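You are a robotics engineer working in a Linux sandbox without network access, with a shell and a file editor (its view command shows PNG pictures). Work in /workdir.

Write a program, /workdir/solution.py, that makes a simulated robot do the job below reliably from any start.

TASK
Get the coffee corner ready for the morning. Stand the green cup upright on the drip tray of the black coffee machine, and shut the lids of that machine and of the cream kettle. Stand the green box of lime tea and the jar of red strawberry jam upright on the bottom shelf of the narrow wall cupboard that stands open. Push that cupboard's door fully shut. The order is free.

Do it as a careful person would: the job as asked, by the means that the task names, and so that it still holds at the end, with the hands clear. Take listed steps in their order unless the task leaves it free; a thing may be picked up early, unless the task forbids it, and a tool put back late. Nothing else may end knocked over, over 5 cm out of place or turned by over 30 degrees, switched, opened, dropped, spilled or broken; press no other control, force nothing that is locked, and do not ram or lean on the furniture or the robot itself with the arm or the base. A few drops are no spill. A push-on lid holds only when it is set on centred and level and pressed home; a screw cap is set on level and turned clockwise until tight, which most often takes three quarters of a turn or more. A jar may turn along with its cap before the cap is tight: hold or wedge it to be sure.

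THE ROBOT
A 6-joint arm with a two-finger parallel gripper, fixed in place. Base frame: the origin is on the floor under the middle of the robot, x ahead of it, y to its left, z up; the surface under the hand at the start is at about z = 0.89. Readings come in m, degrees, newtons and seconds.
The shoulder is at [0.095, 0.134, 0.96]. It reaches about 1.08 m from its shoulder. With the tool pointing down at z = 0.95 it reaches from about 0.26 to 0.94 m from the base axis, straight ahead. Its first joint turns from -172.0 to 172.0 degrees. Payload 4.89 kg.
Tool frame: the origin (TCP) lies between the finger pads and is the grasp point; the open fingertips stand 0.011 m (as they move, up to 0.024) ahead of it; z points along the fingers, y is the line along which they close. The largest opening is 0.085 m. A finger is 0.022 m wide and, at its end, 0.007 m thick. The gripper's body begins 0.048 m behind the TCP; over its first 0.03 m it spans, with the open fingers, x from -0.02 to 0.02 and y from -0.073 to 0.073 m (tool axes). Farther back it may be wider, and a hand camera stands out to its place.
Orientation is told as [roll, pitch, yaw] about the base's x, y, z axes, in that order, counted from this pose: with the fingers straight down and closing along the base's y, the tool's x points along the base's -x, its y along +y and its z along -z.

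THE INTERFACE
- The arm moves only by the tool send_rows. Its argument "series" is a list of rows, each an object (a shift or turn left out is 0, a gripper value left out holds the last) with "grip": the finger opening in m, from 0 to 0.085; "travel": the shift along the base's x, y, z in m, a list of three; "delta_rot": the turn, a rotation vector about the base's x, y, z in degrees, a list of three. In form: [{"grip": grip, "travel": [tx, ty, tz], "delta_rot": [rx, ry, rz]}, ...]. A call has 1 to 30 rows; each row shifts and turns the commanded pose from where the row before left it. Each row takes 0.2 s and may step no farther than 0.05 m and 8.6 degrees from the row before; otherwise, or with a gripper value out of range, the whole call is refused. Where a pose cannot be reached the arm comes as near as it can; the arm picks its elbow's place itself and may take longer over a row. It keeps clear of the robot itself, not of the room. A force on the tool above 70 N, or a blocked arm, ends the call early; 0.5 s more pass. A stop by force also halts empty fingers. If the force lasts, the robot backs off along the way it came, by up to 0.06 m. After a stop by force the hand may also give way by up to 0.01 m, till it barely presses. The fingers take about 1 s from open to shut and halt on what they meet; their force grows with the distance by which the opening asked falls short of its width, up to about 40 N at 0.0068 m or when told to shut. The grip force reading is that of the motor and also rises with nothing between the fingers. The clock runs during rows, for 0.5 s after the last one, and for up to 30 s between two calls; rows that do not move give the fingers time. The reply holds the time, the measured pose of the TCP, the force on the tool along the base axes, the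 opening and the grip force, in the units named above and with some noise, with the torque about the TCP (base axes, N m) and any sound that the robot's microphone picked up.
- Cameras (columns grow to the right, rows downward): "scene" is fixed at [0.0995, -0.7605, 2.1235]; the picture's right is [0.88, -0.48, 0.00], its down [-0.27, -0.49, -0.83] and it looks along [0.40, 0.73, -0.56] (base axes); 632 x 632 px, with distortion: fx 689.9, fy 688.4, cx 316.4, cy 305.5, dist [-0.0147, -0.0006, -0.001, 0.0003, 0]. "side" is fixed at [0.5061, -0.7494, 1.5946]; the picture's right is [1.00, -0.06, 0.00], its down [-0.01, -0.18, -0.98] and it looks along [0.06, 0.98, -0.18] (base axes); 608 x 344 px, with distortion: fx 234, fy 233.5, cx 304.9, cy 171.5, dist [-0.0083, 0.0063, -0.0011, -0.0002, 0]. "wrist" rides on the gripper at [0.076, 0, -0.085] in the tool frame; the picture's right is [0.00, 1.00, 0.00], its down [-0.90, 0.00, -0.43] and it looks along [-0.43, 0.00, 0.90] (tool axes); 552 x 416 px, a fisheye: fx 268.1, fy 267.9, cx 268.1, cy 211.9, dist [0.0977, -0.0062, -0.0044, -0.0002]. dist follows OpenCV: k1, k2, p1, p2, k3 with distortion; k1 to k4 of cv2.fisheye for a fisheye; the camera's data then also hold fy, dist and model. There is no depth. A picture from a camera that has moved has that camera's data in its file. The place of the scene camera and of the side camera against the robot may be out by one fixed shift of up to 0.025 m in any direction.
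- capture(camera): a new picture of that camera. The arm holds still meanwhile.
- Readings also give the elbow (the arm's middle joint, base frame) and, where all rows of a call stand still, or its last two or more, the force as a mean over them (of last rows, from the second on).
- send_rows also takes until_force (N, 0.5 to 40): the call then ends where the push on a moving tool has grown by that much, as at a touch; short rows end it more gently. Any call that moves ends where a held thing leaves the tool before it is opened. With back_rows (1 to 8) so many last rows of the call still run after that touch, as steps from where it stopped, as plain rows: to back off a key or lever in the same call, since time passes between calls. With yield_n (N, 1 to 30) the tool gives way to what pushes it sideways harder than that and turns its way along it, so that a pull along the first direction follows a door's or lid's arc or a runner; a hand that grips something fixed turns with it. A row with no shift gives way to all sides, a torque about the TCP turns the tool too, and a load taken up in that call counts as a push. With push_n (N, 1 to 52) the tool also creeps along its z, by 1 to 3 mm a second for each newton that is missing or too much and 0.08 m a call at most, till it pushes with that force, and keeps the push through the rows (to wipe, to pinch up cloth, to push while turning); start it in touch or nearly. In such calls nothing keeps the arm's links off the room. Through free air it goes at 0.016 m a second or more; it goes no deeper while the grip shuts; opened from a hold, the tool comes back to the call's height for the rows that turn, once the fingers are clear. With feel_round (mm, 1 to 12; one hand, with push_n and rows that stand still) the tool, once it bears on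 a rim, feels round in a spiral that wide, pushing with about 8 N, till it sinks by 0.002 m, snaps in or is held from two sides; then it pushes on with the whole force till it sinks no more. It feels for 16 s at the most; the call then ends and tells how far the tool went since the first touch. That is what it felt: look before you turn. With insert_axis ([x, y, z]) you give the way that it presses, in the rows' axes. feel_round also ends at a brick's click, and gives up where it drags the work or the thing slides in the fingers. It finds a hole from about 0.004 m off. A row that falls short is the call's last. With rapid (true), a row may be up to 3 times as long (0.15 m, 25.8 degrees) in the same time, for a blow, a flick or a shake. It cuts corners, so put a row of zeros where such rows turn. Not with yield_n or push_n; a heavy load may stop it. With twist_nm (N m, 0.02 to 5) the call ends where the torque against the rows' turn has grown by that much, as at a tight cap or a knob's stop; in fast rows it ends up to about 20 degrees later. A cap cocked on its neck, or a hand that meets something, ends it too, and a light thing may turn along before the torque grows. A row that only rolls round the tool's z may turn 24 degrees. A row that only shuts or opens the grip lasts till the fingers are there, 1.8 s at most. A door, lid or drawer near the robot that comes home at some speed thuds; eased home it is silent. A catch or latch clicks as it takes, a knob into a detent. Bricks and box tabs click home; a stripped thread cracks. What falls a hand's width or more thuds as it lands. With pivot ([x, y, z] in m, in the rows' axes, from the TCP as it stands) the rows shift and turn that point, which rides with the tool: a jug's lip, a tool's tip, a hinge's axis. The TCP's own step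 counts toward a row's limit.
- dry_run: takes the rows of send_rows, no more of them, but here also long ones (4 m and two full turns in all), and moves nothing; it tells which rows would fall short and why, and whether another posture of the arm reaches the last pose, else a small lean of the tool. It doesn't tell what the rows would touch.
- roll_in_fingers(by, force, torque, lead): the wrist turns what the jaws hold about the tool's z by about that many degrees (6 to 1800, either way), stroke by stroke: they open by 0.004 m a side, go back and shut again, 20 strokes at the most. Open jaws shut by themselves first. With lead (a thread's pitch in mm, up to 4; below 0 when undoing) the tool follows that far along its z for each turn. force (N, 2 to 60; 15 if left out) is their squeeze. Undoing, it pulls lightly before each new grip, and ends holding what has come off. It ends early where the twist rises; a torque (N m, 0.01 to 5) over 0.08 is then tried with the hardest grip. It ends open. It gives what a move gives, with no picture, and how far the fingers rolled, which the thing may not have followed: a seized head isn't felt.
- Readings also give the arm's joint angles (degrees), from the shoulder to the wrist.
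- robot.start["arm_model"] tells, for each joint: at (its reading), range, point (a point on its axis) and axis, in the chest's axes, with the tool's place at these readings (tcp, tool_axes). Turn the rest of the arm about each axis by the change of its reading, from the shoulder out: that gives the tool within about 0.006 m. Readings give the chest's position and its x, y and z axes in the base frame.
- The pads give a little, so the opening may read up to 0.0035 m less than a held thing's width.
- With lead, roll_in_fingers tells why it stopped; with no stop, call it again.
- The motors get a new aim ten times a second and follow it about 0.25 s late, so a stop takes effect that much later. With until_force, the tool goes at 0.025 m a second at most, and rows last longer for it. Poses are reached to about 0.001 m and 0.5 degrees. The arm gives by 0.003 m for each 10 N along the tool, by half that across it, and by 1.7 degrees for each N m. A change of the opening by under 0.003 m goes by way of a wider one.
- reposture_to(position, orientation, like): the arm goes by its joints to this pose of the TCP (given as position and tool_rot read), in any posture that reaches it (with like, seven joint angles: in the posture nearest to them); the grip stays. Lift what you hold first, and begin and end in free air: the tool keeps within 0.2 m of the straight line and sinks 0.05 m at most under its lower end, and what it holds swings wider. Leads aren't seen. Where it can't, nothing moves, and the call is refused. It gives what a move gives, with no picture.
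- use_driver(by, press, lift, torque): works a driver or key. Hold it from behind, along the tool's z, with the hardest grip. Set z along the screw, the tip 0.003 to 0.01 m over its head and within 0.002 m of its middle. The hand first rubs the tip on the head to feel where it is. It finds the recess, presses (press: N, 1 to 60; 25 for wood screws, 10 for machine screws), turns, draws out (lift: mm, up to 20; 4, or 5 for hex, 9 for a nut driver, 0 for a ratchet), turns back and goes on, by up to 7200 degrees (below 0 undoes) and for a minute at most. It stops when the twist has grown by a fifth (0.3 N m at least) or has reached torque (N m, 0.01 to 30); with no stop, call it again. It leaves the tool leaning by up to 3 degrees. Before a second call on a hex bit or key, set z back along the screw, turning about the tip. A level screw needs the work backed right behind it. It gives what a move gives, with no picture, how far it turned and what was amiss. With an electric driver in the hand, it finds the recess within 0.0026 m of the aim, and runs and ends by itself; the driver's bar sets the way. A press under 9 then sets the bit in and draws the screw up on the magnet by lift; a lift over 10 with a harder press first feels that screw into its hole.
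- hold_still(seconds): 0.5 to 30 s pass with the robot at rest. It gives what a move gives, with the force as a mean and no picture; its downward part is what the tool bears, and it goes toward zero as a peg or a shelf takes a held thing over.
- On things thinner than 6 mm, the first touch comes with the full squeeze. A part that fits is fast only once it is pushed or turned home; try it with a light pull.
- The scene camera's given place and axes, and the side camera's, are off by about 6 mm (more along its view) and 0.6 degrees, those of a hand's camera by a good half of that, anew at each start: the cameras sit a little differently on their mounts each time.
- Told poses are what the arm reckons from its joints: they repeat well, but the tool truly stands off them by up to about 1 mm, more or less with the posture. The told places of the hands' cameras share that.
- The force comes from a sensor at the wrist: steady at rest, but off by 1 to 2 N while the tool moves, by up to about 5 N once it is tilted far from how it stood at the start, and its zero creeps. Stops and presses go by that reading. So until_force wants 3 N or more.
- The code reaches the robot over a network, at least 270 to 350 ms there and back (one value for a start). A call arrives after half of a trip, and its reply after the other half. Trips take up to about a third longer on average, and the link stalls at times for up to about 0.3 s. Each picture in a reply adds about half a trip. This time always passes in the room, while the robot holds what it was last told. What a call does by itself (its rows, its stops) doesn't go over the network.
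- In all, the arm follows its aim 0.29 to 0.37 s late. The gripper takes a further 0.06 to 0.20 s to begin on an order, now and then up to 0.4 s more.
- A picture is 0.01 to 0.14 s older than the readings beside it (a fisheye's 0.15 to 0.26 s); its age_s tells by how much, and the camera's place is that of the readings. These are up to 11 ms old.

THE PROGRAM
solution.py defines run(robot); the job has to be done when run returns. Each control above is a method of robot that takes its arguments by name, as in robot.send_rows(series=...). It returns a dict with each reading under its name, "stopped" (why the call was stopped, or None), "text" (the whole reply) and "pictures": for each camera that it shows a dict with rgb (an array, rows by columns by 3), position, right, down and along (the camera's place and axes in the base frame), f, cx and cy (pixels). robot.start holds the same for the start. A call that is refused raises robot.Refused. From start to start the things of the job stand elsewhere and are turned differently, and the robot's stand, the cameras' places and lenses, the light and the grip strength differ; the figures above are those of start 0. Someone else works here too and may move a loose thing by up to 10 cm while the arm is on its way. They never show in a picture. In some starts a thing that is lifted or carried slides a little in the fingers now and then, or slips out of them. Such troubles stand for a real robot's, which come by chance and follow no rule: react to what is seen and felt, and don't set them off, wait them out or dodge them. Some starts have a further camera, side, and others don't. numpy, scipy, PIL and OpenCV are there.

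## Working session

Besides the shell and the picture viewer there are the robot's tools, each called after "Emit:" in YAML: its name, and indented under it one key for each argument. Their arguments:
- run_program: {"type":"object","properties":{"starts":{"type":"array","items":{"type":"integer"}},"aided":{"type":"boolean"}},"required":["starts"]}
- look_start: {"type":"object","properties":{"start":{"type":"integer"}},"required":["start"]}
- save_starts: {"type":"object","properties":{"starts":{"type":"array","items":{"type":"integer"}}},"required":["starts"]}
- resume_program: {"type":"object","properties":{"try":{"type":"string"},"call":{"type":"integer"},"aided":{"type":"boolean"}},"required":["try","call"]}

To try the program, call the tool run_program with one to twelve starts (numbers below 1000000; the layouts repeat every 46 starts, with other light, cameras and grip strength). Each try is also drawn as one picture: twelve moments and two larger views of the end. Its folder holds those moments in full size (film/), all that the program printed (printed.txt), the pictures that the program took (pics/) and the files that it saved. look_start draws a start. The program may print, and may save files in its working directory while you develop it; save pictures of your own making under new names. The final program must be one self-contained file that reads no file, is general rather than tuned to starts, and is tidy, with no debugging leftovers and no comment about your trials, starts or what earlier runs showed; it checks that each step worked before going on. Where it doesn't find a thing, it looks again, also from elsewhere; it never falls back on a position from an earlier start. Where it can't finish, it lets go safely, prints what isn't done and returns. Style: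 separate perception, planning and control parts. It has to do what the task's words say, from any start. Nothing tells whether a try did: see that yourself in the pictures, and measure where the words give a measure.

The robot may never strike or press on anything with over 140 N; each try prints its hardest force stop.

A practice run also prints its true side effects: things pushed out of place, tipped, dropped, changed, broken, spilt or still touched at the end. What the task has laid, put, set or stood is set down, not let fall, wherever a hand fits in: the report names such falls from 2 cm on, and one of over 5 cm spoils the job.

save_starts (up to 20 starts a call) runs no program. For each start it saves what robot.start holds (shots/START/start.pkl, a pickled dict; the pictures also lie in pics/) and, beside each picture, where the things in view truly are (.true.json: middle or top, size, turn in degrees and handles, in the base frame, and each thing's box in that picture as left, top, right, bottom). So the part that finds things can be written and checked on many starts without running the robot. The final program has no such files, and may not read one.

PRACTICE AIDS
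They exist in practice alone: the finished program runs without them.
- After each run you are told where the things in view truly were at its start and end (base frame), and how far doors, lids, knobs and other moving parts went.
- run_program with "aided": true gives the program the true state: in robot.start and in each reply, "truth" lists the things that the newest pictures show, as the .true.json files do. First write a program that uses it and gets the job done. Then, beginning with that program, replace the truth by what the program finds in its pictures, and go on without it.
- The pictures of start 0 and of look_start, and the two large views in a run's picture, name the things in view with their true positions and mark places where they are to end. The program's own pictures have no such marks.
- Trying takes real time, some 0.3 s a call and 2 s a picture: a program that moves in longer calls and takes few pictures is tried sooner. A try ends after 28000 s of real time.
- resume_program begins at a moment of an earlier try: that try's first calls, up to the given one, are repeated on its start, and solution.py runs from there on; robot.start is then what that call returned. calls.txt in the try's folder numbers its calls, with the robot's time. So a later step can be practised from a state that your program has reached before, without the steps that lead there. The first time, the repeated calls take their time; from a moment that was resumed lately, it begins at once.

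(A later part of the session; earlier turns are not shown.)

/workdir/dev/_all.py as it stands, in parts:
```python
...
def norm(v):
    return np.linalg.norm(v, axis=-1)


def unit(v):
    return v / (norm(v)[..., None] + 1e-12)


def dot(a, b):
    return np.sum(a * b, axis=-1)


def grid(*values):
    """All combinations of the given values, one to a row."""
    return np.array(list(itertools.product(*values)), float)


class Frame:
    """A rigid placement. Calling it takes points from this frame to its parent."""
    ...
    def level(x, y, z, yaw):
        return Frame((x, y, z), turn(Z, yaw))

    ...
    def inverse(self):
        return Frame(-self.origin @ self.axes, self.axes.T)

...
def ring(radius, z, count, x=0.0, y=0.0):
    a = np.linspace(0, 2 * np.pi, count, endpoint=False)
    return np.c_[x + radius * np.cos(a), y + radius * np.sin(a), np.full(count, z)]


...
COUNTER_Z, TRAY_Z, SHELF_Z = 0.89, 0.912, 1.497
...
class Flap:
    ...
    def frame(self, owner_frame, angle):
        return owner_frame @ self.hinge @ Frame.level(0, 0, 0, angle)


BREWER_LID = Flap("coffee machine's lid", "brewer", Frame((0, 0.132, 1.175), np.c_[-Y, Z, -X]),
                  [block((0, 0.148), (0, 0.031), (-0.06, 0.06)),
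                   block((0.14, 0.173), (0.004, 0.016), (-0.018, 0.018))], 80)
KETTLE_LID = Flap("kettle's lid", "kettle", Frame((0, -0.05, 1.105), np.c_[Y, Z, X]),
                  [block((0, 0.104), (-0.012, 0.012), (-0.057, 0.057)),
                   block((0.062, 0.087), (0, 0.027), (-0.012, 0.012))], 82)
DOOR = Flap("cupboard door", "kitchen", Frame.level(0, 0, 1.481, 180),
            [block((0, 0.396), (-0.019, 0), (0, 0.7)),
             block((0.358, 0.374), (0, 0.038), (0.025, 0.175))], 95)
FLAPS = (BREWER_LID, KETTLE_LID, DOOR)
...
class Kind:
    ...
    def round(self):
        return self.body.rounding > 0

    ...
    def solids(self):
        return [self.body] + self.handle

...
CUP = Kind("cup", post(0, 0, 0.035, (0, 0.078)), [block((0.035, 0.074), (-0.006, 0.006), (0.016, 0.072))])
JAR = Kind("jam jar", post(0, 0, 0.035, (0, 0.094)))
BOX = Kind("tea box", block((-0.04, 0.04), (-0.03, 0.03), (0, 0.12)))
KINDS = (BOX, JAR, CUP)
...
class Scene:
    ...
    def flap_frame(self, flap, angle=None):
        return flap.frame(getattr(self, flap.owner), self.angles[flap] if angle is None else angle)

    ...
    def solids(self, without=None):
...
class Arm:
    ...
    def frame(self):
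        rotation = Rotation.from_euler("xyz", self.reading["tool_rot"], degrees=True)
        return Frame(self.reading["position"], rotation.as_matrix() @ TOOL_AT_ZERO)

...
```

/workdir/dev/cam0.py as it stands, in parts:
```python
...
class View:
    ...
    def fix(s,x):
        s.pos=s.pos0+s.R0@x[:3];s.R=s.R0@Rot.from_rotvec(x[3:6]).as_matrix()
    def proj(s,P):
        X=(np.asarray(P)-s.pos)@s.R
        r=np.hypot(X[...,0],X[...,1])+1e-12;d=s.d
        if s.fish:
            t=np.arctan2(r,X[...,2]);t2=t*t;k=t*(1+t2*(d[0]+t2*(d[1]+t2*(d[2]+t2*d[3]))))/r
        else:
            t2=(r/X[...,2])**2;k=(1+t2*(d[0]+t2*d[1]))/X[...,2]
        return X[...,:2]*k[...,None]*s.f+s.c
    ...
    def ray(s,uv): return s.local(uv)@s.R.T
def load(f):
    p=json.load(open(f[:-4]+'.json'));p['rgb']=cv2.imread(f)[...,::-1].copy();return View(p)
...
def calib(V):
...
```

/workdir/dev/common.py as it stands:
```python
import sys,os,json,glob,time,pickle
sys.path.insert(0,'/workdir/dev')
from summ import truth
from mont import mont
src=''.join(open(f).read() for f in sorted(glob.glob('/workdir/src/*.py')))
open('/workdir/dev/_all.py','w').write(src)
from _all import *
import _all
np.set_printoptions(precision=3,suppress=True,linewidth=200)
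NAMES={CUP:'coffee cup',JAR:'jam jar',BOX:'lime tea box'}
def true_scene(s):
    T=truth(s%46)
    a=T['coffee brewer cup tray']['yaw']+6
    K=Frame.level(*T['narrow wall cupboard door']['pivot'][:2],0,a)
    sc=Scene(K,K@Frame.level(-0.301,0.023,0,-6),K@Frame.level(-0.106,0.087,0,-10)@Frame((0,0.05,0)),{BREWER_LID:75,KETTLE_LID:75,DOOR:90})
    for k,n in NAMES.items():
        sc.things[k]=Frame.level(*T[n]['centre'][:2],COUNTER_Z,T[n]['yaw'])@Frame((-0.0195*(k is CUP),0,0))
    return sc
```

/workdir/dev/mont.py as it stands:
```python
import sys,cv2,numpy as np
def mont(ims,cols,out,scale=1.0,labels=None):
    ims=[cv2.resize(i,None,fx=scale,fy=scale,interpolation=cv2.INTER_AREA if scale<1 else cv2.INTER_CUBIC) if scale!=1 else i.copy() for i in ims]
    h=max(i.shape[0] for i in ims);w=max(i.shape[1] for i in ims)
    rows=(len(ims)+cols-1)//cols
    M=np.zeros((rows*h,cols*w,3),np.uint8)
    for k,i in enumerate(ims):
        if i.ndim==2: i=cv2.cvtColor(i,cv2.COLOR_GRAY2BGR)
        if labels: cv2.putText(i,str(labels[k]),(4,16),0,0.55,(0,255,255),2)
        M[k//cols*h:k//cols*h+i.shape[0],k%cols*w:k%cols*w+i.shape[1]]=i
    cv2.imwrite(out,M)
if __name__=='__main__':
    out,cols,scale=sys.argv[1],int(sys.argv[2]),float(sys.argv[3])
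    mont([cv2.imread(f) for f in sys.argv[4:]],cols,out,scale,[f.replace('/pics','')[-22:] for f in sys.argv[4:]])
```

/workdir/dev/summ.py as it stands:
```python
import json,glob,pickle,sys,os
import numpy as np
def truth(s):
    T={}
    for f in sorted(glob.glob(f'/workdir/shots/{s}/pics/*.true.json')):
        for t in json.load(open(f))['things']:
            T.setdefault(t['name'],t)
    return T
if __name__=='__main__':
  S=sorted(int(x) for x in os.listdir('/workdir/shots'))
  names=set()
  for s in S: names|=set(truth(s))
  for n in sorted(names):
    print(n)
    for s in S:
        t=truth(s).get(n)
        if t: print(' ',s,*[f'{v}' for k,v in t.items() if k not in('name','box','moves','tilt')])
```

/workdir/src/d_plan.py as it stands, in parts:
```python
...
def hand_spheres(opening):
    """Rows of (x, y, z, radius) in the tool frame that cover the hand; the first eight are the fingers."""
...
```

View /workdir/view/m.png

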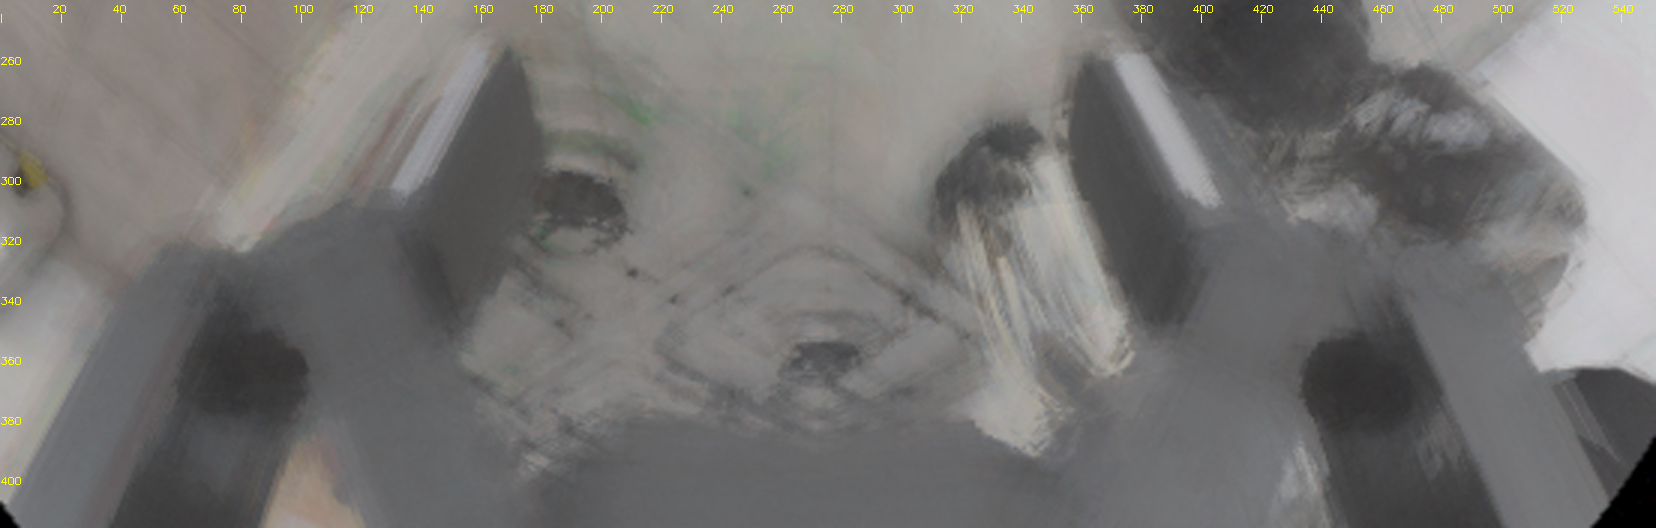

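```bash
cd /workdir; cat >> dev/common.py <<'EOF'

def read_log(run):
    out=[]
    with open(f'/workdir/runs/{run}/log.pkl','rb') as f:
        while True:
            try: e=pickle.load(f)
            except EOFError: return out
            e['pic']['rgb']=cv2.imdecode(e['pic']['rgb'],1);out.append(e)
def reading_frame(r):
    return Frame(r["position"], Rotation.from_euler("xyz", r["tool_rot"], degrees=True).as_matrix() @ np.diag([-1.,1,-1]))
EOF
cat > dev/t_mount0.py <<'EOF'
from common import *
import cam0
M={}
for d in sorted(glob.glob('runs/006_*')):
    run=d[5:];L=[e for e in read_log(run) if e['cam']=='wrist']
    sel=[e for e in L if e['tag'].split()[0][:4] in ('star','surv','over','pre','plac','end1','end2','afte')][:18]
    print(run,len(sel));M[run]=cam0.calib([cam0.View(e['pic']) for e in sel])
    v=cam0.View(L[0]['pic']);m=reading_frame(L[0]['reading']).inverse()@Frame(v.pos,v.R);print('told',m.origin*1000,m.axes.ravel(),L[0]['reading']['opening'])
pickle.dump(M,open('dev/mounts.pkl','wb'))
EOF
python3 dev/t_mount0.py | paste - - - - - | cut -f1,4,5 | cut -c1-230
```

```text
006_start10 13	[ 1.1005 -0.4152  5.0243] [0.1457 0.0309 0.2385] [] 0.3748225606859806	told [ 77.1  -0.5 -84.7] [-0.0006 -0.9028 -0.4301  1.     -0.0007  0.0002 -0.0005 -0.4301  0.9028] 0.0852
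006_start13 15	[1.5186 2.3159 5.1357] [ 0.3666 -0.0417  0.2067] [] 0.5787065888209545	told [ 77.2   0.3 -84.4] [ 0.0013 -0.9023 -0.4312  1.      0.0012  0.0005  0.     -0.4312  0.9023] 0.0851
006_start15 12	[-0.131  -1.4426 -1.5233] [ 0.4688  0.142  -0.2487] [] 0.48164551792433086	told [ 77.1486   0.7261 -84.7397] [-0.0003 -0.9025 -0.4306  1.     -0.0001 -0.0007  0.0006 -0.4306  0.9025] 0.0853
006_start18 12	[0.2687 0.9614 2.1446] [-0.501   0.0422 -0.0202] [] 0.6187316554790777	told [ 77.1  -0.4 -85.1] [ 0.0009 -0.9024 -0.4308  1.      0.001  -0.0001  0.0005 -0.4308  0.9024] 0.0852
006_start19 14	[ 2.3425  1.1393 -4.5741] [-0.1149  0.3478 -0.2116] [] 0.49529691410299803	told [ 76.6  -0.6 -84.6] [-0.0011 -0.9026 -0.4304  1.     -0.0014  0.0004 -0.0009 -0.4304  0.9026] 0.0853
006_start22 12	[ 0.5413  0.2926 -6.3342] [ 0.0148 -0.091  -0.0975] [] 0.39405769322989154	told [ 76.2  -0.1 -84.6] [-0.0007 -0.9021 -0.4316  1.     -0.0006 -0.0005  0.0002 -0.4316  0.9021] 0.0853
006_start23 18	[-0.7148  3.3665 -6.0452] [-0.0478 -0.1253  0.1453] [] 0.4021530941090576	told [ 77.3537  -0.2295 -84.6351] [-0.0002 -0.9033 -0.429   1.     -0.0006  0.0007 -0.0009 -0.429   0.9033] 0.0851
006_start30 18	[ 1.0632 -1.77    1.0842] [-0.1319  0.1127  0.0272] [] 0.44318720937057016	told [ 77.3      0.548  -84.7992] [ 0.0005 -0.9031 -0.4295  1.      0.0004  0.0003 -0.0001 -0.4295  0.9031] 0.0851
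006_start4 18	[ 0.5173 -0.7871  1.15  ] [ 0.3291  0.2561 -0.0146] [] 0.5128740277377279	told [ 76.7  -0.5 -84.9] [ 0.0012 -0.902  -0.4318  1.      0.0005  0.0016 -0.0012 -0.4318  0.902 ] 0.0853
006_start5 12	[ 0.0745 -2.8973 -1.259 ] [ 0.2577 -0.3093 -0.2944] [] 0.47799224195374457	told [ 76.8  -0.8 -84.7] [ 0.0009 -0.9032 -0.4293  1.      0.0002  0.0016 -0.0013 -0.4293  0.9032] 0.0853
006_start7 6	[-2.144   1.1704  3.204 ] [0.0003 0.233  0.2035] [] 0.35799864649346297	told [ 77.    0.6 -85.2] [-0.0003 -0.9026 -0.4306  1.     -0.0009  0.0012 -0.0015 -0.4306  0.9026] 0.0852
006_start8 12	[0.6101 0.1031 7.8384] [-0.4158  0.1556 -0.1046] [] 0.6970448849399293	told [ 77.2  -0.8 -84.7] [-0.0012 -0.9026 -0.4306  1.     -0.0004 -0.0019  0.0016 -0.4306  0.9026] 0.0852
```

```bash
cd /workdir; cat > /tmp/t.py <<'EOF'
import sys;sys.path.insert(0,'/workdir/dev')
from common import *
import cam0
L=[e for e in read_log('006_start4') if e['cam']=='wrist' and e['reading']['opening']>0.0845]
m=np.percentile(np.array([e['pic']['rgb'][...,::-1] for e in L]),70,axis=0).astype(np.uint8)
m=(255*(m/255.)**0.6).astype(np.uint8)
m=cv2.resize(m[240:,:290],None,fx=5,fy=5,interpolation=cv2.INTER_CUBIC)
g=m.copy()
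for x in range(0,290,10): cv2.line(g,(x*5+2,14),(x*5+2,2200),(0,255,255))
for y in range(250,416,10): cv2.line(g,(0,(y-240)*5+2),(3000,(y-240)*5+2),(0,255,255))
m=cv2.addWeighted(m,.85,g,.15,0)
for x in range(0,290,10): cv2.putText(m,str(x),(x*5-8,12),0,.4,(0,0,255))
for y in range(250,416,10): cv2.putText(m,str(y),(0,(y-240)*5+6),0,.4,(0,0,255))
cv2.imwrite('view/m.png',m)
EOF
python3 /tmp/t.py
```

```text
(no output)
```

View /workdir/view/m.png

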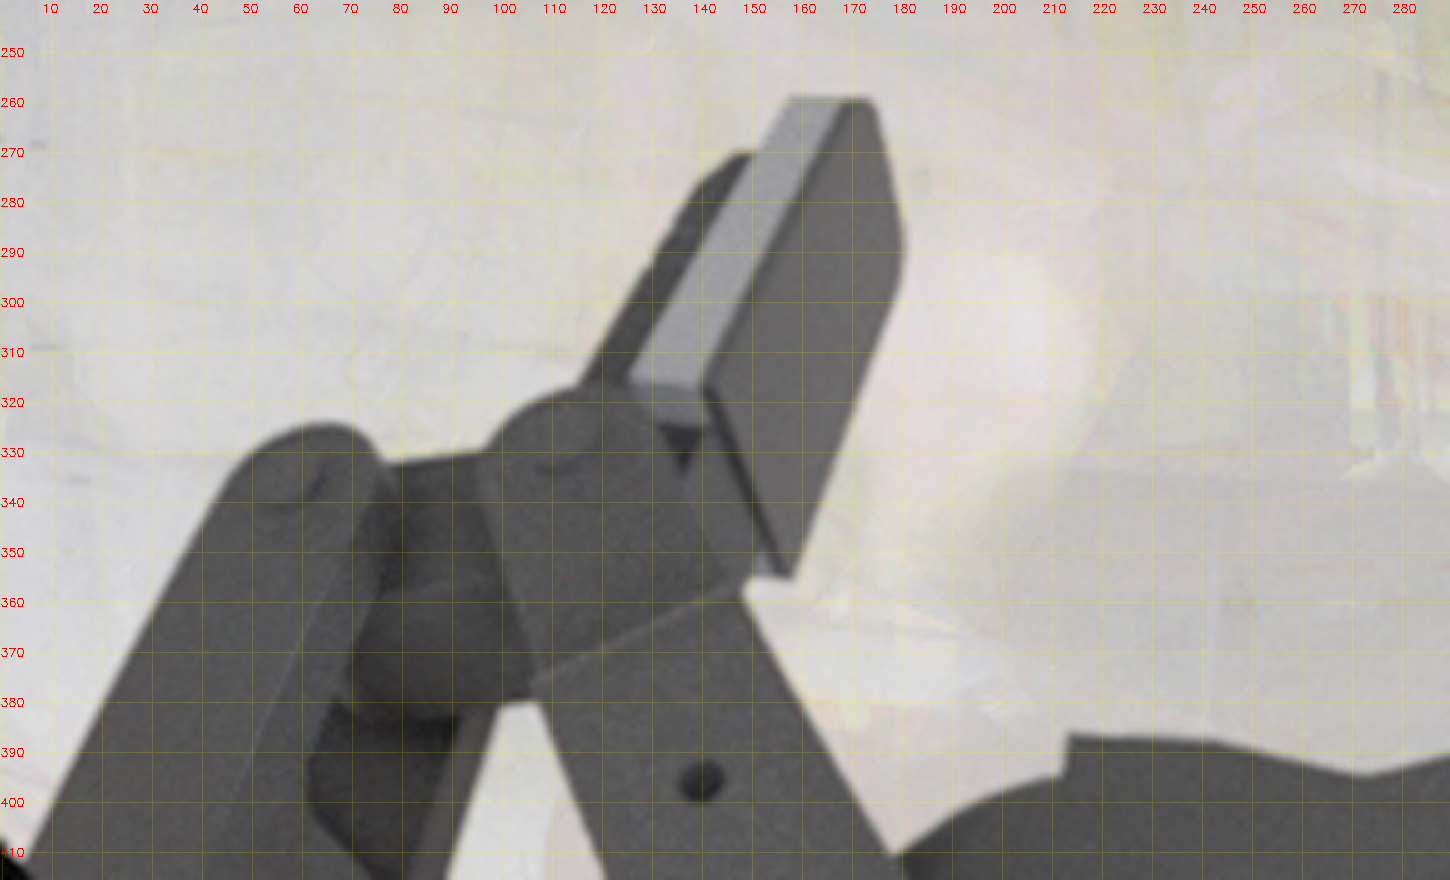

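```bash
cd /workdir; cat > /tmp/t.py <<'EOF'
import sys;sys.path.insert(0,'/workdir/dev')
from common import *
import cam0
M=pickle.load(open('dev/mounts.pkl','rb'))
e=read_log('006_start4')[0];v=cam0.View(e['pic'])
v.pos0=np.array([0.077,0,-0.0848]);v.R0=np.c_[[0,1,0],[-0.9026,0,-0.4305],[-0.4305,0,0.9026]];v.fix(M['006_start4'])
def bp(u,w,x=None,y=None):
    r=v.ray(np.array([u,w],float));t=(x-v.pos[0])/r[0] if x is not None else (y-v.pos[1])/r[1]
    return ((v.pos+t*r)*1000).round(1)
for a in [(6,409,.0135),(44,336,.0135),(52,327.5,.0135),(66,324,.0135),(78,332.3,.007),(96,330,.007),(98,327,.0135),(105,320.5,.0135),(114,317,.0135),(116,316,.0075),(138,277,.0075),(158,259,.011),(173,259.3,.009),(175,262,None,-.0426),(181,290,None,-.0426),(180,296,None,-.0426),(159,355,None,-.0426),(148,359,.0195),(178,410,.0195),(180,409,.03),(196,399,.03),(211,395,.03),(214,386.5,.0145),(245,388,.0145),(270,394.5,.0145),(108,381,.0195),(121,415,.0195)]: print(a[:2],bp(*a),end=' | ')
# colour statistics
print()
im=np.full((700,1400,3),255,np.uint8)
def put(c,col,r=1):
    c=c.astype(float)+4;l=np.log(c);a=l[:,1]-l[:,0];b=l[:,1]-l[:,2]
    for x,y,z in zip(a,b,l.max(1)):
        cv2.circle(im,(int(380+x*250),int(520-y*400)),r,col,-1);cv2.circle(im,(int(1080+x*250),int(1150-z*200)),r,col,-1)
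rng=np.random.default_rng(0);S={k:[] for k in KINDS};B=[]
for run in M:
    sc=true_scene(int(run[9:]));ws=[]
    for e in read_log(run):
        if e['cam']!='wrist' or e['tag'].split()[0][:3] not in('sta','sur','pre','ove','pla','hel','gri'): continue
        v=cam0.View(e['pic']);v.fix(M[run]);rgb=cv2.GaussianBlur(v.rgb,(0,0),1)
        px=rgb[::4,::4].reshape(-1,3).astype(float);ok=(px.min(1)>70)&(px.max(1)<240)&(px.max(1)<1.3*px.min(1))
        w=np.median(px[ok]/px[ok].mean(1)[:,None],0);ws.append(np.r_[w,np.median(px[ok])]);rgb=rgb/w
        mask=np.zeros(rgb.shape[:2],np.uint8)
        for t in e['truth']:
            for k,n in NAMES.items():
                if t['name']==n and 'box' in t:
                    b=t['box'];cv2.rectangle(mask,(b[0]-12,b[1]-12),(b[2]+12,b[3]+12),1,-1)
                    f=Frame.level(*t['centre'],t['yaw'])@Frame((-0.0195*(k is CUP),0,0))
                    uv=v.proj(f(rng.uniform(-1,1,(12,3))*(.02,.02,.025)-(0,0,.008))).astype(int)
                    uv=uv[(uv[:,0]>0)&(uv[:,0]<551)&(uv[:,1]>0)&(uv[:,1]<250)]
                    S[k]+=list(rgb[uv[:,1],uv[:,0]])
        px=rgb[mask==0];B+=list(px[rng.integers(0,len(px),250)])
    print(run,np.mean(ws,0),np.std(ws,0))
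put(np.array(B),(170,170,170),0)
for k,c in ((BOX,(255,100,0)),(CUP,(0,170,0)),(JAR,(0,0,255))): put(np.array(S[k]),c)
for a in np.arange(-1.4,1.3,.2):
    for o in (380,1080): cv2.putText(im,f'{a:.1f}',(int(o+a*250)-10,690),0,.4,(0,0,0))
for b in np.arange(-.4,1.3,.2): cv2.putText(im,f'{b:.1f}',(0,int(524-b*400)),0,.4,(0,0,0))
for b in (15,20,30,50,80,120,200): cv2.putText(im,str(b),(700,int(1154-np.log(b)*200)),0,.4,(0,0,0))
cv2.imwrite('view/m.png',im)
EOF
python3 /tmp/t.py
```

```text
(6, 409) [ 13.5 -65.9  -0.4] | (44, 336) [ 13.5 -74.4  32.2] | (52, 327.5) [ 13.5 -74.7  37.2] | (66, 324) [ 13.5 -71.7  39.4] | (78, 332.3) [  7.  -72.7  46.4] | (96, 330) [  7.  -67.7  47.9] | (98, 327) [ 13.5 -61.6  37.6] | (105, 320.5) [ 13.5 -61.2  41.7] | (114, 317) [ 13.5 -59.4  44. ] | (116, 316) [  7.5 -64.7  56.8] | (138, 277) [  7.5 -69.1  91.4] | (158, 259) [ 11.  -64.  102.7] | (173, 259.3) [  9.  -59.5 107.9] | (175, 262) [ 26.7 -42.6  55.7] | (181, 290) [ 16.2 -42.6  58.1] | (180, 296) [ 14.9 -42.6  56.2] | (159, 355) [  8.5 -42.6  30.3] | (148, 359) [ 19.5 -37.7  10.4] | (178, 410) [ 19.5 -25.9  -8.4] | (180, 409) [ 30.  -20.9 -21.8] | (196, 399) [ 30.  -18.9 -19.2] | (211, 395) [ 30.  -16.7 -18.1] | (214, 386.5) [ 14.5 -22.3   6.6] | (245, 388) [ 14.5 -15.1   6.1] | (270, 394.5) [14.5 -9.3  3.6] | (108, 381) [ 19.5 -43.4   1.4] | (121, 415) [ 19.5 -36.5 -10. ] | 
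006_start10 [  1.0033   1.008    0.9856 145.4211] [0.0083 0.0031 0.0106 9.9012]
006_start13 [  0.9503   1.0131   1.0336 132.2727] [ 0.0065  0.0035  0.0099 14.0201]
006_start15 [  1.0147   1.0017   0.9819 142.7647] [ 0.008   0.0052  0.0132 19.9839]
006_start18 [  0.9955   0.9987   1.0022 132.2353] [ 0.0097  0.0048  0.0144 16.6787]
006_start19 [  0.9999   1.0027   0.995  143.6842] [ 0.0091  0.0042  0.0142 15.9639]
006_start22 [  0.9593   0.9996   1.0386 126.5882] [ 0.0083  0.0027  0.0113 13.2134]
006_start23 [  1.0068   0.9963   0.9942 139.1875] [ 0.0075  0.004   0.011  12.9798]
006_start30 [  0.9509   1.0107   1.0352 133.4815] [ 0.0064  0.0035  0.0086 11.6694]
006_start4 [  1.0105   0.9986   0.9878 148.9583] [ 0.0066  0.0036  0.0089 13.2082]
006_start5 [  1.0207   0.9983   0.9788 149.8824] [ 0.0116  0.0039  0.0146 15.6839]
006_start7 [  1.0051   1.0026   0.9913 121.7143] [ 0.0105  0.004   0.016  10.7   ]
006_start8 [  1.0035   1.017    0.9765 125.8235] [ 0.0087  0.0036  0.0126 10.4501]Traceback (most recent call last):
  File "/tmp/t.py", line 38, in <module>
    for k,c in ((BOX,(255,100,0)),(CUP,(0,170,0)),(JAR,(0,0,255))): put(np.array(S[k]),c)
                                                                    ~~~^^^^^^^^^^^^^^^^^^
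  File "/tmp/t.py", line 15, in put
    c=c.astype(float)+4;l=np.log(c);a=l[:,1]-l[:,0];b=l[:,1]-l[:,2]
                                      ~^^^^^
IndexError: too many indices for array: array is 1-dimensional, but 2 were indexed
```

View /workdir/view/m.png

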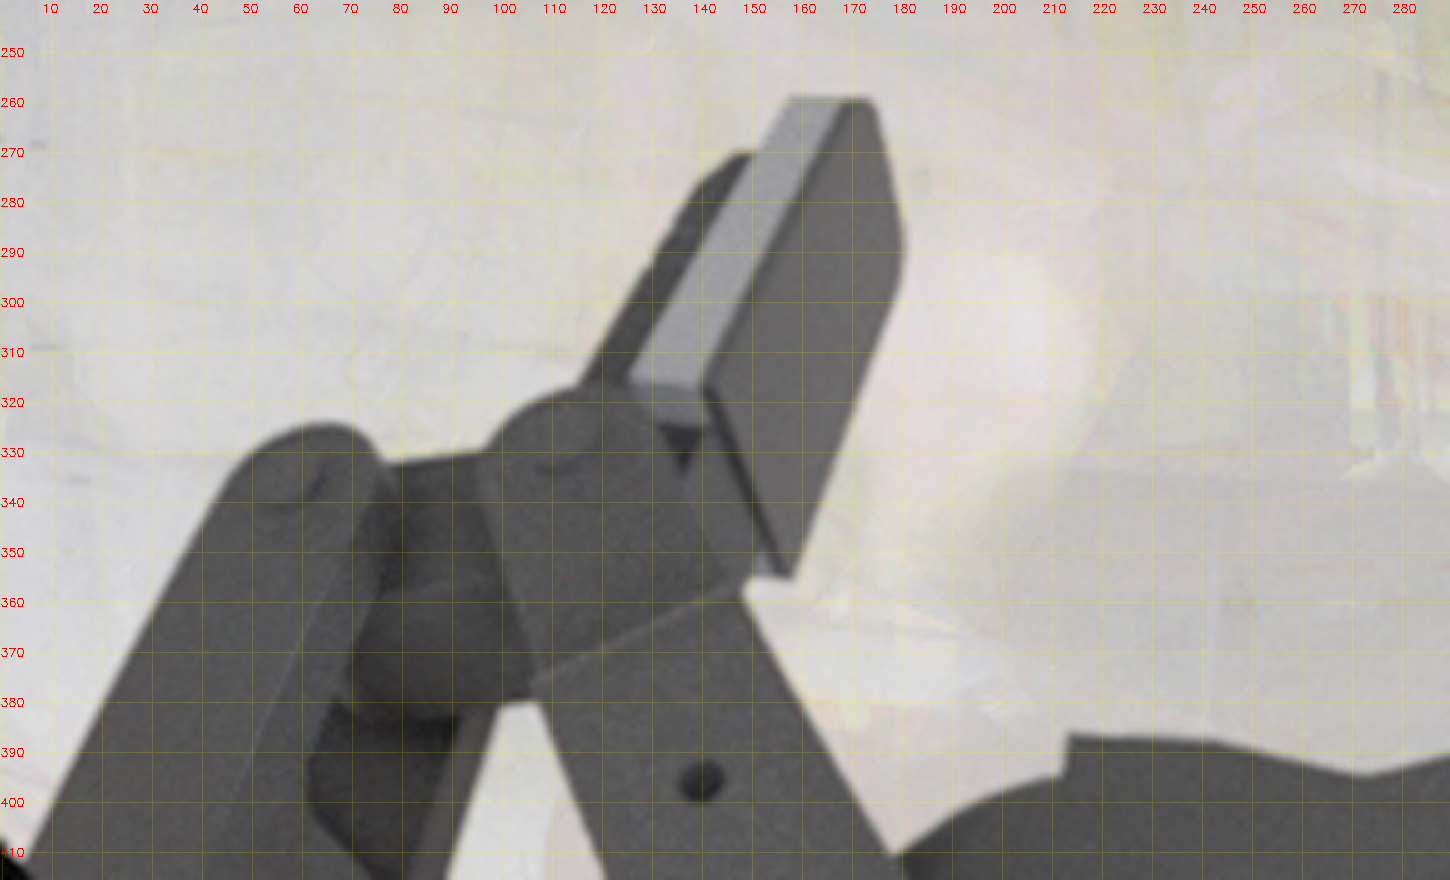

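```bash
cd /workdir; python3 - <<'EOF'
s=open('/tmp/t.py').read()
s=s.replace("e=read_log('006_start4')[0]","e=[e for e in read_log('006_start4') if e['cam']=='wrist'][0]")
s=s.replace(" and 'box' in t:",":").replace("b=t['box'];cv2.rectangle(mask,(b[0]-12,b[1]-12),(b[2]+12,b[3]+12),1,-1)","cv2.fillConvexPoly(mask,cv2.convexHull(v.proj(np.array(t['centre'])+grid((-.06,.06),(-.06,.06),(-.07,.07))).clip(-2000,2000).astype(np.int32)),1)")
s=s.replace("    print(run,np.mean(ws,0),np.std(ws,0))\n","").replace("B+=list(px[rng.integers(0,len(px),250)])","B+=list(px[rng.integers(0,len(px),250)]) if len(px) else []")
open('/tmp/t.py','w').write(s)
EOF
python3 /tmp/t.py
```

```text
(6, 409) [ 13.5 -66.5 -66.9] | (44, 336) [ 13.5 -70.3 -40.5] | (52, 327.5) [ 13.5 -69.6 -36.6] | (66, 324) [ 13.5 -65.2 -34.1] | (78, 332.3) [  7.  -64.7 -31.7] | (96, 330) [  7.  -58.2 -29.5] | (98, 327) [ 13.5 -52.7 -33.2] | (105, 320.5) [ 13.5 -51.7 -30.2] | (114, 317) [ 13.5 -49.2 -28.2] | (116, 316) [  7.5 -53.3 -22.4] | (138, 277) [  7.5 -53.9   0.3] | (158, 259) [ 11.  -47.1   9. ] | (173, 259.3) [  9.  -41.4  12. ] | (175, 262) [  4.3 -42.6  16.3] | (181, 290) [-13.  -42.6  16.3] | (180, 296) [-14.4 -42.6  13.4] | (159, 355) [-15.2 -42.6 -21.3] | (148, 359) [ 19.5 -28.9 -46.2] | (178, 410) [ 19.5 -18.2 -58.4] | (180, 409) [ 30.  -14.5 -62.7] | (196, 399) [ 30.  -12.  -60.5] | (211, 395) [ 30.   -9.4 -59.5] | (214, 386.5) [ 14.5 -12.3 -49.3] | (245, 388) [ 14.5  -4.8 -49.4] | (270, 394.5) [ 14.5   1.2 -51.1] | (108, 381) [ 19.5 -36.8 -53.9] | (121, 415) [ 19.5 -30.3 -61.5] | 
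```

View /workdir/view/m.png

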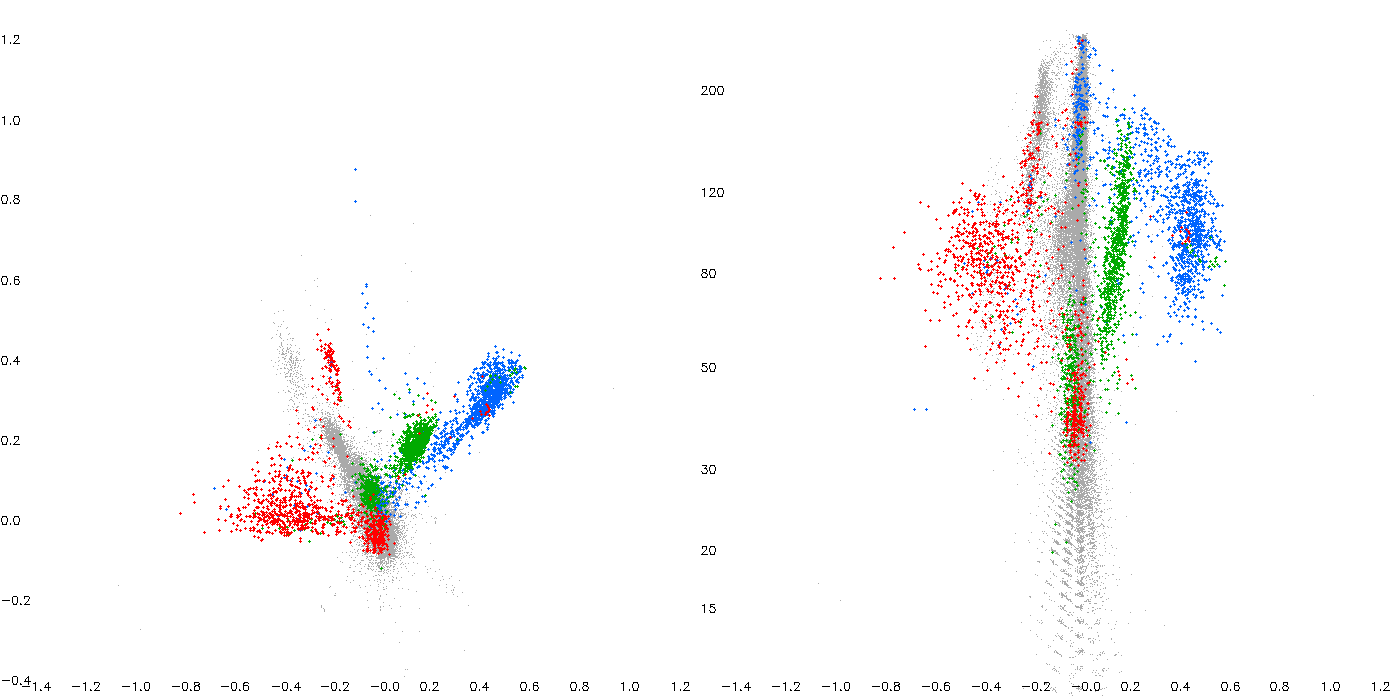

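```bash
cd /workdir; cat > src/c1_view.py <<'EOF'
# ======================================================================================
# Perception
# ======================================================================================

def ramp(values, low, high):
    return np.clip((values - low) / (high - low), 0, 1)


def blurred(image, sigma):
    return cv2.GaussianBlur(image, (0, 0), sigma)


class Colours:
    """A picture's pixels against the grey of the room; each method rates them from 0 to 1."""

    def __init__(self, rgb):
        pixels = rgb[::4, ::4].reshape(-1, 3)
        low, high = pixels.min(1), pixels.max(1)
        pale = pixels[(low >= np.median(low) * 0.7) & (high < 1.3 * low)]
        self.logs = np.log((rgb + 4) / (np.median(pale if len(pale) else pixels, 0) + 4))
        red, green, blue = np.moveaxis(self.logs, -1, 0)
        self.green, self.warm, self.light = 2 * green - red - blue, red - blue, np.exp(self.logs.max(-1))

    def deep_green(self):
        return ramp(self.green - 2 * self.warm, 0.38, 0.68) * ramp(self.green, 0.1, 0.25)

    def pale_green(self):
        return (ramp(self.green, 0.1, 0.22) * ramp(self.green - self.warm, 0, 0.12)
                * ramp(self.green - 4 * self.warm, 0.65, 0.45))

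    def jam(self):
        label = ramp(self.warm, 0.35, 0.5) * ramp(self.green, 0.04, 0.12)
        return np.maximum(ramp(-self.green, 0.1, 0.25) * ramp(self.warm, 0.08, 0.2), label)

    def black(self):
        return ramp(self.light, 0.6, 0.3)

    def cream(self):
        return ramp(self.warm + self.green, 0.08, 0.2) * ramp(self.warm, 0.4, 0.3) * ramp(self.light, 0.5, 0.8)

    def wood(self):
        return ramp(self.warm, 0.17, 0.3) * ramp(np.abs(self.green), 0.2, 0.1)


class View:
    """A picture with its camera. `spheres` are parts of the robot, whose pixels don't count."""

    def __init__(self, picture, spheres=(), correction=Frame()):
        axes = Rotation.from_matrix(np.c_[picture["right"], picture["down"], picture["along"]]).as_matrix()
        self.frame = Frame(picture["position"], axes) @ correction
        self.focal = np.array([picture["f"], picture.get("fy", picture["f"])])
        self.centre = np.array([picture["cx"], picture["cy"]])
        self.fisheye = picture.get("model") == "fisheye"
        self.radial = np.r_[1, picture.get("dist", ())[:4 if self.fisheye else 2]][::-1]
        self.colours = Colours(blurred(np.asarray(picture["rgb"], np.float32), 0.8))
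        rows, columns = np.indices(self.colours.light.shape)
        in_lens = np.hypot(columns - self.centre[0], rows - self.centre[1]) < (1.2 if self.fisheye else 9) * self.focal[0]
        self.mask = in_lens.astype(np.float32)
        for *centre, radius in spheres:
            distance = norm(centre - self.frame.origin)
            if self.frame.local(centre)[2] > 0.4 * distance:
                size = 1.15 * self.focal[0] * radius / distance
                cv2.circle(self.mask, self.project(np.array(centre)).astype(int).tolist(), int(size), 0, -1)
        self._borders = {}

    def project(self, points):
        local = self.frame.local(points)
        radius = norm(local[..., :2]) + 1e-9
        angle = np.minimum(np.arctan2(radius, local[..., 2]), 1.25)
        spread = angle if self.fisheye else np.tan(angle)
        return local[..., :2] * (spread * np.polyval(self.radial, spread ** 2) / radius)[..., None] * self.focal + self.centre

    @staticmethod
    def sample(image, pixels):
        """The image's values at a table of pixels; zero outside it."""
        return cv2.remap(image, pixels.astype(np.float32), None, cv2.INTER_LINEAR)

    def borders(self, tone, blur):
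        """Without a tone: edges, as vectors at twice their normal's angle. With a tone: its
        gradient. Both are spread by the blur and are about 1 long on a clear border."""
        if (tone, blur) not in self._borders:
            if tone is None:
                down, right = np.gradient(np.exp(0.5 * self.colours.logs), axis=(0, 1))
                field_ = np.dstack([dot(right, right) - dot(down, down), 2 * dot(right, down)])
                field_ /= (cv2.dilate(norm(field_), np.ones((5, 5))) + 0.025 ** 2)[..., None]
            else:
                field_ = np.dstack(np.gradient(tone(self.colours))[::-1]) * 2.5
            self._borders[tone, blur] = blurred(field_ * self.mask[..., None], blur) * float(np.hypot(blur, 1))
        return self._borders[tone, blur]

    def shows(self, points, solids=()):
        """Which points lie in the picture and behind none of the solids."""
        shown = self.sample(self.mask, self.project(points)[None])[0] > 0.9
        sight = points[:, None] + np.geomspace(0.02, 0.8, 28)[:, None] * (self.frame.origin - points[:, None])
        for solid in solids:
            shown &= solid.distance(sight).min(1) > -0.003
        return shown


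EOF
cat > src/c2_fit.py <<'EOF'
# ---- Fitting outlines to pictures ----------------------------------------------------

@dataclass
class Part:
    """A convex cloud of points, seen by its silhouette, or else a line through its points.
    The tone lies inside the silhouette, or to the right of the line."""
    points: np.ndarray
    tone: object = None
    cloud: bool = True

    def trace(self, eye, spacing):
        """Points on the outline as seen from the eye, and its direction at them."""
        corners = self.points
        if self.cloud:
            rays = unit(corners - eye)
            ahead = unit(rays.mean(0))
            right = unit(np.cross(ahead, (0.3, 0.5, 0.8)))
            flat = rays @ np.c_[right, np.cross(ahead, right)] / np.maximum(rays @ ahead, 0.05)[:, None]
            rim = cv2.convexHull(flat.astype(np.float32) * 1000, returnPoints=False)[:, 0]
            corners = corners[np.r_[rim, rim[0]]]
        lengths = np.r_[0, np.cumsum(norm(np.diff(corners, axis=0)))]
        marks = np.arange(spacing / 2, lengths[-1], spacing)
        sides = np.searchsorted(lengths, marks) - 1
        directions = unit(np.diff(corners, axis=0))[sides]
        return corners[sides] + (marks - lengths[sides])[:, None] * directions, directions


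def line(*points, tone=None):
    return Part(np.array(points, float), tone, cloud=False)


def turned(profile, tone=None, y=0.0, stretch=1.0):
    """A round part from pairs of radius and height, stretched along y."""
    return Part(np.vstack([ring(radius, z, 36) for radius, z in profile]) * (1, stretch, 1) + y * Y, tone)


@dataclass
class Match:
    frame: Frame
    score: float        # how well the outline lies on borders, from about 0 to 1
    shown: float        # the share of the outline that the best view shows


def offset_frames(frame, offsets, pivot):
    """Origins and axes of the frame after rows of (shift, rotation vector) in the pivot's axes."""
    turns = Rotation.from_rotvec(offsets[:, 3:] @ pivot.axes.T, degrees=True).as_matrix()
    return pivot(offsets[:, :3]) + turns @ (frame.origin - pivot.origin), turns @ frame.axes


@dataclass
class Outline:
    """What a thing looks like, and the means to find its frame in views."""
    parts: list
    spacing: float

    def _marks(self, views, frame, solids=None):
        """For each view and tone the outline's points and directions; with solids, only those that show."""
        marks, shown = [], 0.0
        for view in views:
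            traces = [part.trace(frame.local(view.frame.origin), self.spacing) for part in self.parts]
            points, directions = map(np.vstack, zip(*traces))
            tones = np.repeat([part.tone for part in self.parts], [len(trace[0]) for trace in traces])
            keep = np.ones(len(points), bool) if solids is None else view.shows(frame(points), solids)
            shown = max(shown, keep.mean())
            for tone in dict.fromkeys(tones[keep]):
                marks.append((view, tone, points[keep & (tones == tone)], directions[keep & (tones == tone)]))
        return marks, shown

    @staticmethod
    def _scores(marks, origins, axes, tolerance):
        total = np.zeros(len(origins))
        for view, tone, points, directions in marks:
            points, directions = origins[:, None] + points @ axes.swapaxes(1, 2), directions @ axes.swapaxes(1, 2)
            pixels = view.project(points)
            x, y = np.moveaxis(unit(view.project(points + 1e-4 * directions) - pixels), -1, 0)
            reach = tolerance * view.focal[0] / np.median(norm(points[len(points) // 2] - view.frame.origin))
            blur = 2.0 ** np.clip(np.round(np.log2(reach + 0.1)), 0, 3)
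            values = dot(view.sample(view.borders(None, blur), pixels), np.stack([y * y - x * x, -2 * x * y], -1))
            values = np.clip(values, -0.5, 1)
            if tone:
                values = 0.4 * values + 0.6 * dot(view.sample(view.borders(tone, blur), pixels), np.stack([-y, x], -1))
            total += values.sum(1)
        return total / max(sum(len(mark[2]) for mark in marks), 1)

    def rate(self, views, frame, solids=(), tolerance=0.001):
        marks, shown = self._marks(views, frame, solids)
        return Match(frame, self._scores(marks, frame.origin[None], frame.axes[None], tolerance)[0], shown)

    def fit(self, views, frame, spread, solids=(), pivot=None):
        """The best frame near a given one. Random offsets, at first with the given spread of
        shifts and turns, are narrowed down on those that score best."""
        random, pivot = np.random.default_rng(0), pivot or frame
        corners = np.vstack([part.points[::5] for part in self.parts])
        mean, scatter, best = np.zeros(6), np.diag(spread), frame
        for step in range(6 + 2 * np.count_nonzero(spread)):
            if step % 3 == 0:
                marks, _ = self._marks(views, best, solids)
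            offsets = mean + random.standard_normal((30 + 25 * np.count_nonzero(spread), len(scatter))) @ scatter
            origins, axes = offset_frames(frame, offsets, pivot)
            tolerance = 0.5 * norm((origins[:, None] + corners @ axes.swapaxes(1, 2)).std(0)).mean()
            chosen = offsets[np.argsort(-self._scores(marks, origins, axes, tolerance))[:len(offsets) // 6]]
            scatter, mean = (chosen - (mean + chosen.mean(0)) / 2) / np.sqrt(0.8 * len(chosen)), chosen.mean(0)
            best = Frame(*[value[0] for value in offset_frames(frame, mean[None], pivot)])
        return self.rate(views, best, solids)

    def search(self, views, frame, offsets, tolerance, count):
        """The best few frames, clear of each other, among the given offsets from a frame."""
        origins, axes = offset_frames(frame, offsets, frame)
        marks, _ = self._marks(views, frame)
        scores = np.concatenate([self._scores(marks, origins[i:i + 1000], axes[i:i + 1000], tolerance)
                                 for i in range(0, len(offsets), 1000)])
        found = []
        while len(found) < count and np.isfinite(scores.max()):
            i = np.argmax(scores)
            found.append(Frame(origins[i], axes[i]))
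            scores[norm(origins - origins[i]) + 0.3 * norm(axes[:, 0] - axes[i, 0]) < 3 * tolerance] = -np.inf
        return found


EOF
cat > src/c3_models.py <<'EOF'
# ---- What things look like -----------------------------------------------------------

def mirrored(*points, tone):
    """A line given in millimetres and its mirror image in y."""
    points = np.array(points) / 1000
    return [line(*points, tone=tone), line(*points[::-1] * (1, -1, 1), tone=tone)]


OPEN_HAND = Outline(
    mirrored((13.5, -66.5, -66.9), (13.5, -70.3, -40.5), (13.5, -69.6, -36.6), (13.5, -65.2, -34.1), tone=Colours.black)
    + mirrored((7, -64.7, -31.7), (7, -58.2, -29.5), tone=Colours.black)
    + mirrored((7.5, -53.3, -22.4), (7.5, -53.9, 0.3), tone=Colours.black)
    + mirrored((4.3, -42.6, 16.3), (-13, -42.6, 16.3), (-14.4, -42.6, 13.4), (-15.2, -42.6, -21.3), tone=Colours.black)
    + mirrored((19.5, -28.9, -46.2), (19.5, -18.2, -58.4), tone=Colours.black)
    + mirrored((14.5, -12.3, -49.3), (14.5, -4.8, -49.4), tone=Colours.black), 0.002)

KITCHEN_OUTLINE = Outline([
    line((-1.1, -0.3, 0.882), (0.5, -0.3, 0.882)),                                  # counter's edge
    line((-0.396, -0.29, COUNTER_Z), (-0.396, 0.1, COUNTER_Z)),                     # its joint
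    line((-0.9, -0.23, 0.895), (-0.602, -0.23, 0.895), (-0.602, 0.29, 0.895)),      # draining board
    line((0.3, -0.25, 0.892), (0.022, -0.25, 0.892), (0.022, 0.1, 0.892)),          # hob
    line((-0.398, 0.02, 1.48), (0, 0.02, 1.48)),                                    # cupboard's front
    line((-0.382, 0.02, 2), (-0.382, 0.02, SHELF_Z), (-0.014, 0.02, SHELF_Z)),
    line((-0.38, 0.04, 1.703), (-0.014, 0.04, 1.703)),
    line((-0.4, 0, 2), (-0.4, 0, 1.481), (-0.8, 0, 1.481), tone=Colours.wood),      # neighbouring door
], 0.02)

OUTLINES = {
    "brewer": Outline([
        turned([(0.075, 0.892), (0.075, 0.905)], Colours.black, 0.03, 1.28),
        turned([(0.052, TRAY_Z)]),
        turned([(0.058, 1.08), (0.058, 1.155)], Colours.black, 0.063, 1.29),
        turned([(0.045, 1.172)], None, 0.051),
    ], 0.008),
    "kettle": Outline([
        turned([(0.085, 0.892), (0.085, 0.91)], Colours.black),
        turned([(0.075, 0.92), (0.055, 1.1)], Colours.cream),
    ], 0.008),
    BREWER_LID: Outline([Part(turned([(0.06, 0), (0.06, 0.02), (0.045, 0.03)], None, 0.074, 1.233).points[:, [1, 2, 0]], Colours.black)], 0.006),
    KETTLE_LID: Outline([Part(np.minimum(turned([(0.056, 0), (0.03, 0.008)], None, 0.054).points[:, [1, 2, 0]], 0.102), Colours.black)], 0.006),
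    DOOR: Outline([Part(grid((0, 0.396), (-0.018, 0), (0, 0.694)), Colours.wood)], 0.015),
    BOX: Outline([Part(BOX.hull, Colours.deep_green)], 0.004),
    JAR: Outline([
        turned([(0.031, 0.006), (0.031, 0.072)], Colours.jam),
        turned([(0.031, 0.081), (0.031, 0.094)], Colours.black),
    ], 0.004),
    CUP: Outline([turned([(0.032, 0), (0.035, 0.004), (0.035, 0.078)], Colours.pale_green)], 0.003),
}


EOF
cat >> dev/common.py <<'EOF'
MOUNTS=pickle.load(open('/workdir/dev/mounts.pkl','rb'))
def sift_corr(run):
    x=MOUNTS[run];return Frame(x[:3],Rotation.from_rotvec(x[3:6]).as_matrix())
def mkview(e,corr=Frame(),mask=True):
    h=hand_spheres(e['reading']['opening']);f=reading_frame(e['reading'])
    v=View(e['pic'],np.c_[f(h[:,:3]),h[:,3]] if mask else (),corr if e['cam']=='wrist' else Frame());v.rgb=e['pic']['rgb'];return v
def truth_at(e,sc):
    sc=replace(sc,things=dict(sc.things),angles=dict(sc.angles))
    for t in e['truth'] or []:
        for k,n in NAMES.items():
            if t['name']==n: sc.things[k]=Frame.level(*t['centre'],t['yaw'])@Frame((-0.0195*(k is CUP),0,-k.height/2))
        for f,n in zip(FLAPS,('coffee brewer lid','kettle lid','narrow wall cupboard door')):
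            if t['name']==n: sc.angles[f]=t['now']
    return sc
def overlay(v,items,scale=2,crop=None,gamma=0.65):
    im=(255*(v.rgb[...,::-1]/255.)**gamma).astype(np.uint8);im[v.mask==0]=im[v.mask==0]*0.8+(40,0,0)
    im=cv2.resize(im,None,fx=scale,fy=scale,interpolation=cv2.INTER_CUBIC);allp=[]
    for k,(o,f) in enumerate(items):
        for part in o.parts:
            p,d=part.trace(f.local(v.frame.origin),o.spacing)
            uv=(v.project(f(p))+.5)*scale-.5;allp.append(uv)
            for u in uv: cv2.circle(im,(int(u[0]*16),int(u[1]*16)),12,[(0,0,255),(0,255,0),(255,0,255),(0,255,255),(255,255,0)][k%5],-1,cv2.LINE_AA,4)
    if crop:
        c=np.vstack(allp);c=(c.min(0)+c.max(0))/2
        im=cv2.warpAffine(im,np.float32([[1,0,round(crop[0]/2-c[0])],[0,1,round(crop[1]/2-c[1])]]),crop)
    return im[::-1,::-1].copy() if v.fisheye else im
EOF
cat > dev/t_over.py <<'EOF'
from common import *
run='006_start4';sc0=true_scene(4);ims=[]
for e in read_log(run):
    if e['tag'][:6]=='survey':
        sc=truth_at(e,sc0);v=mkview(e,sift_corr(run))
        ims.append(overlay(v,[(KITCHEN_OUTLINE,sc.kitchen),(OUTLINES['brewer'],sc.brewer),(OUTLINES['kettle'],sc.kettle)]+[(OUTLINES[f],sc.flap_frame(f)) for f in FLAPS]+[(OUTLINES[k],f) for k,f in sc.things.items()],1.7))
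mont(ims,2,'view/m.png')
EOF
python3 dev/t_over.py
```

```text
(no output)
```

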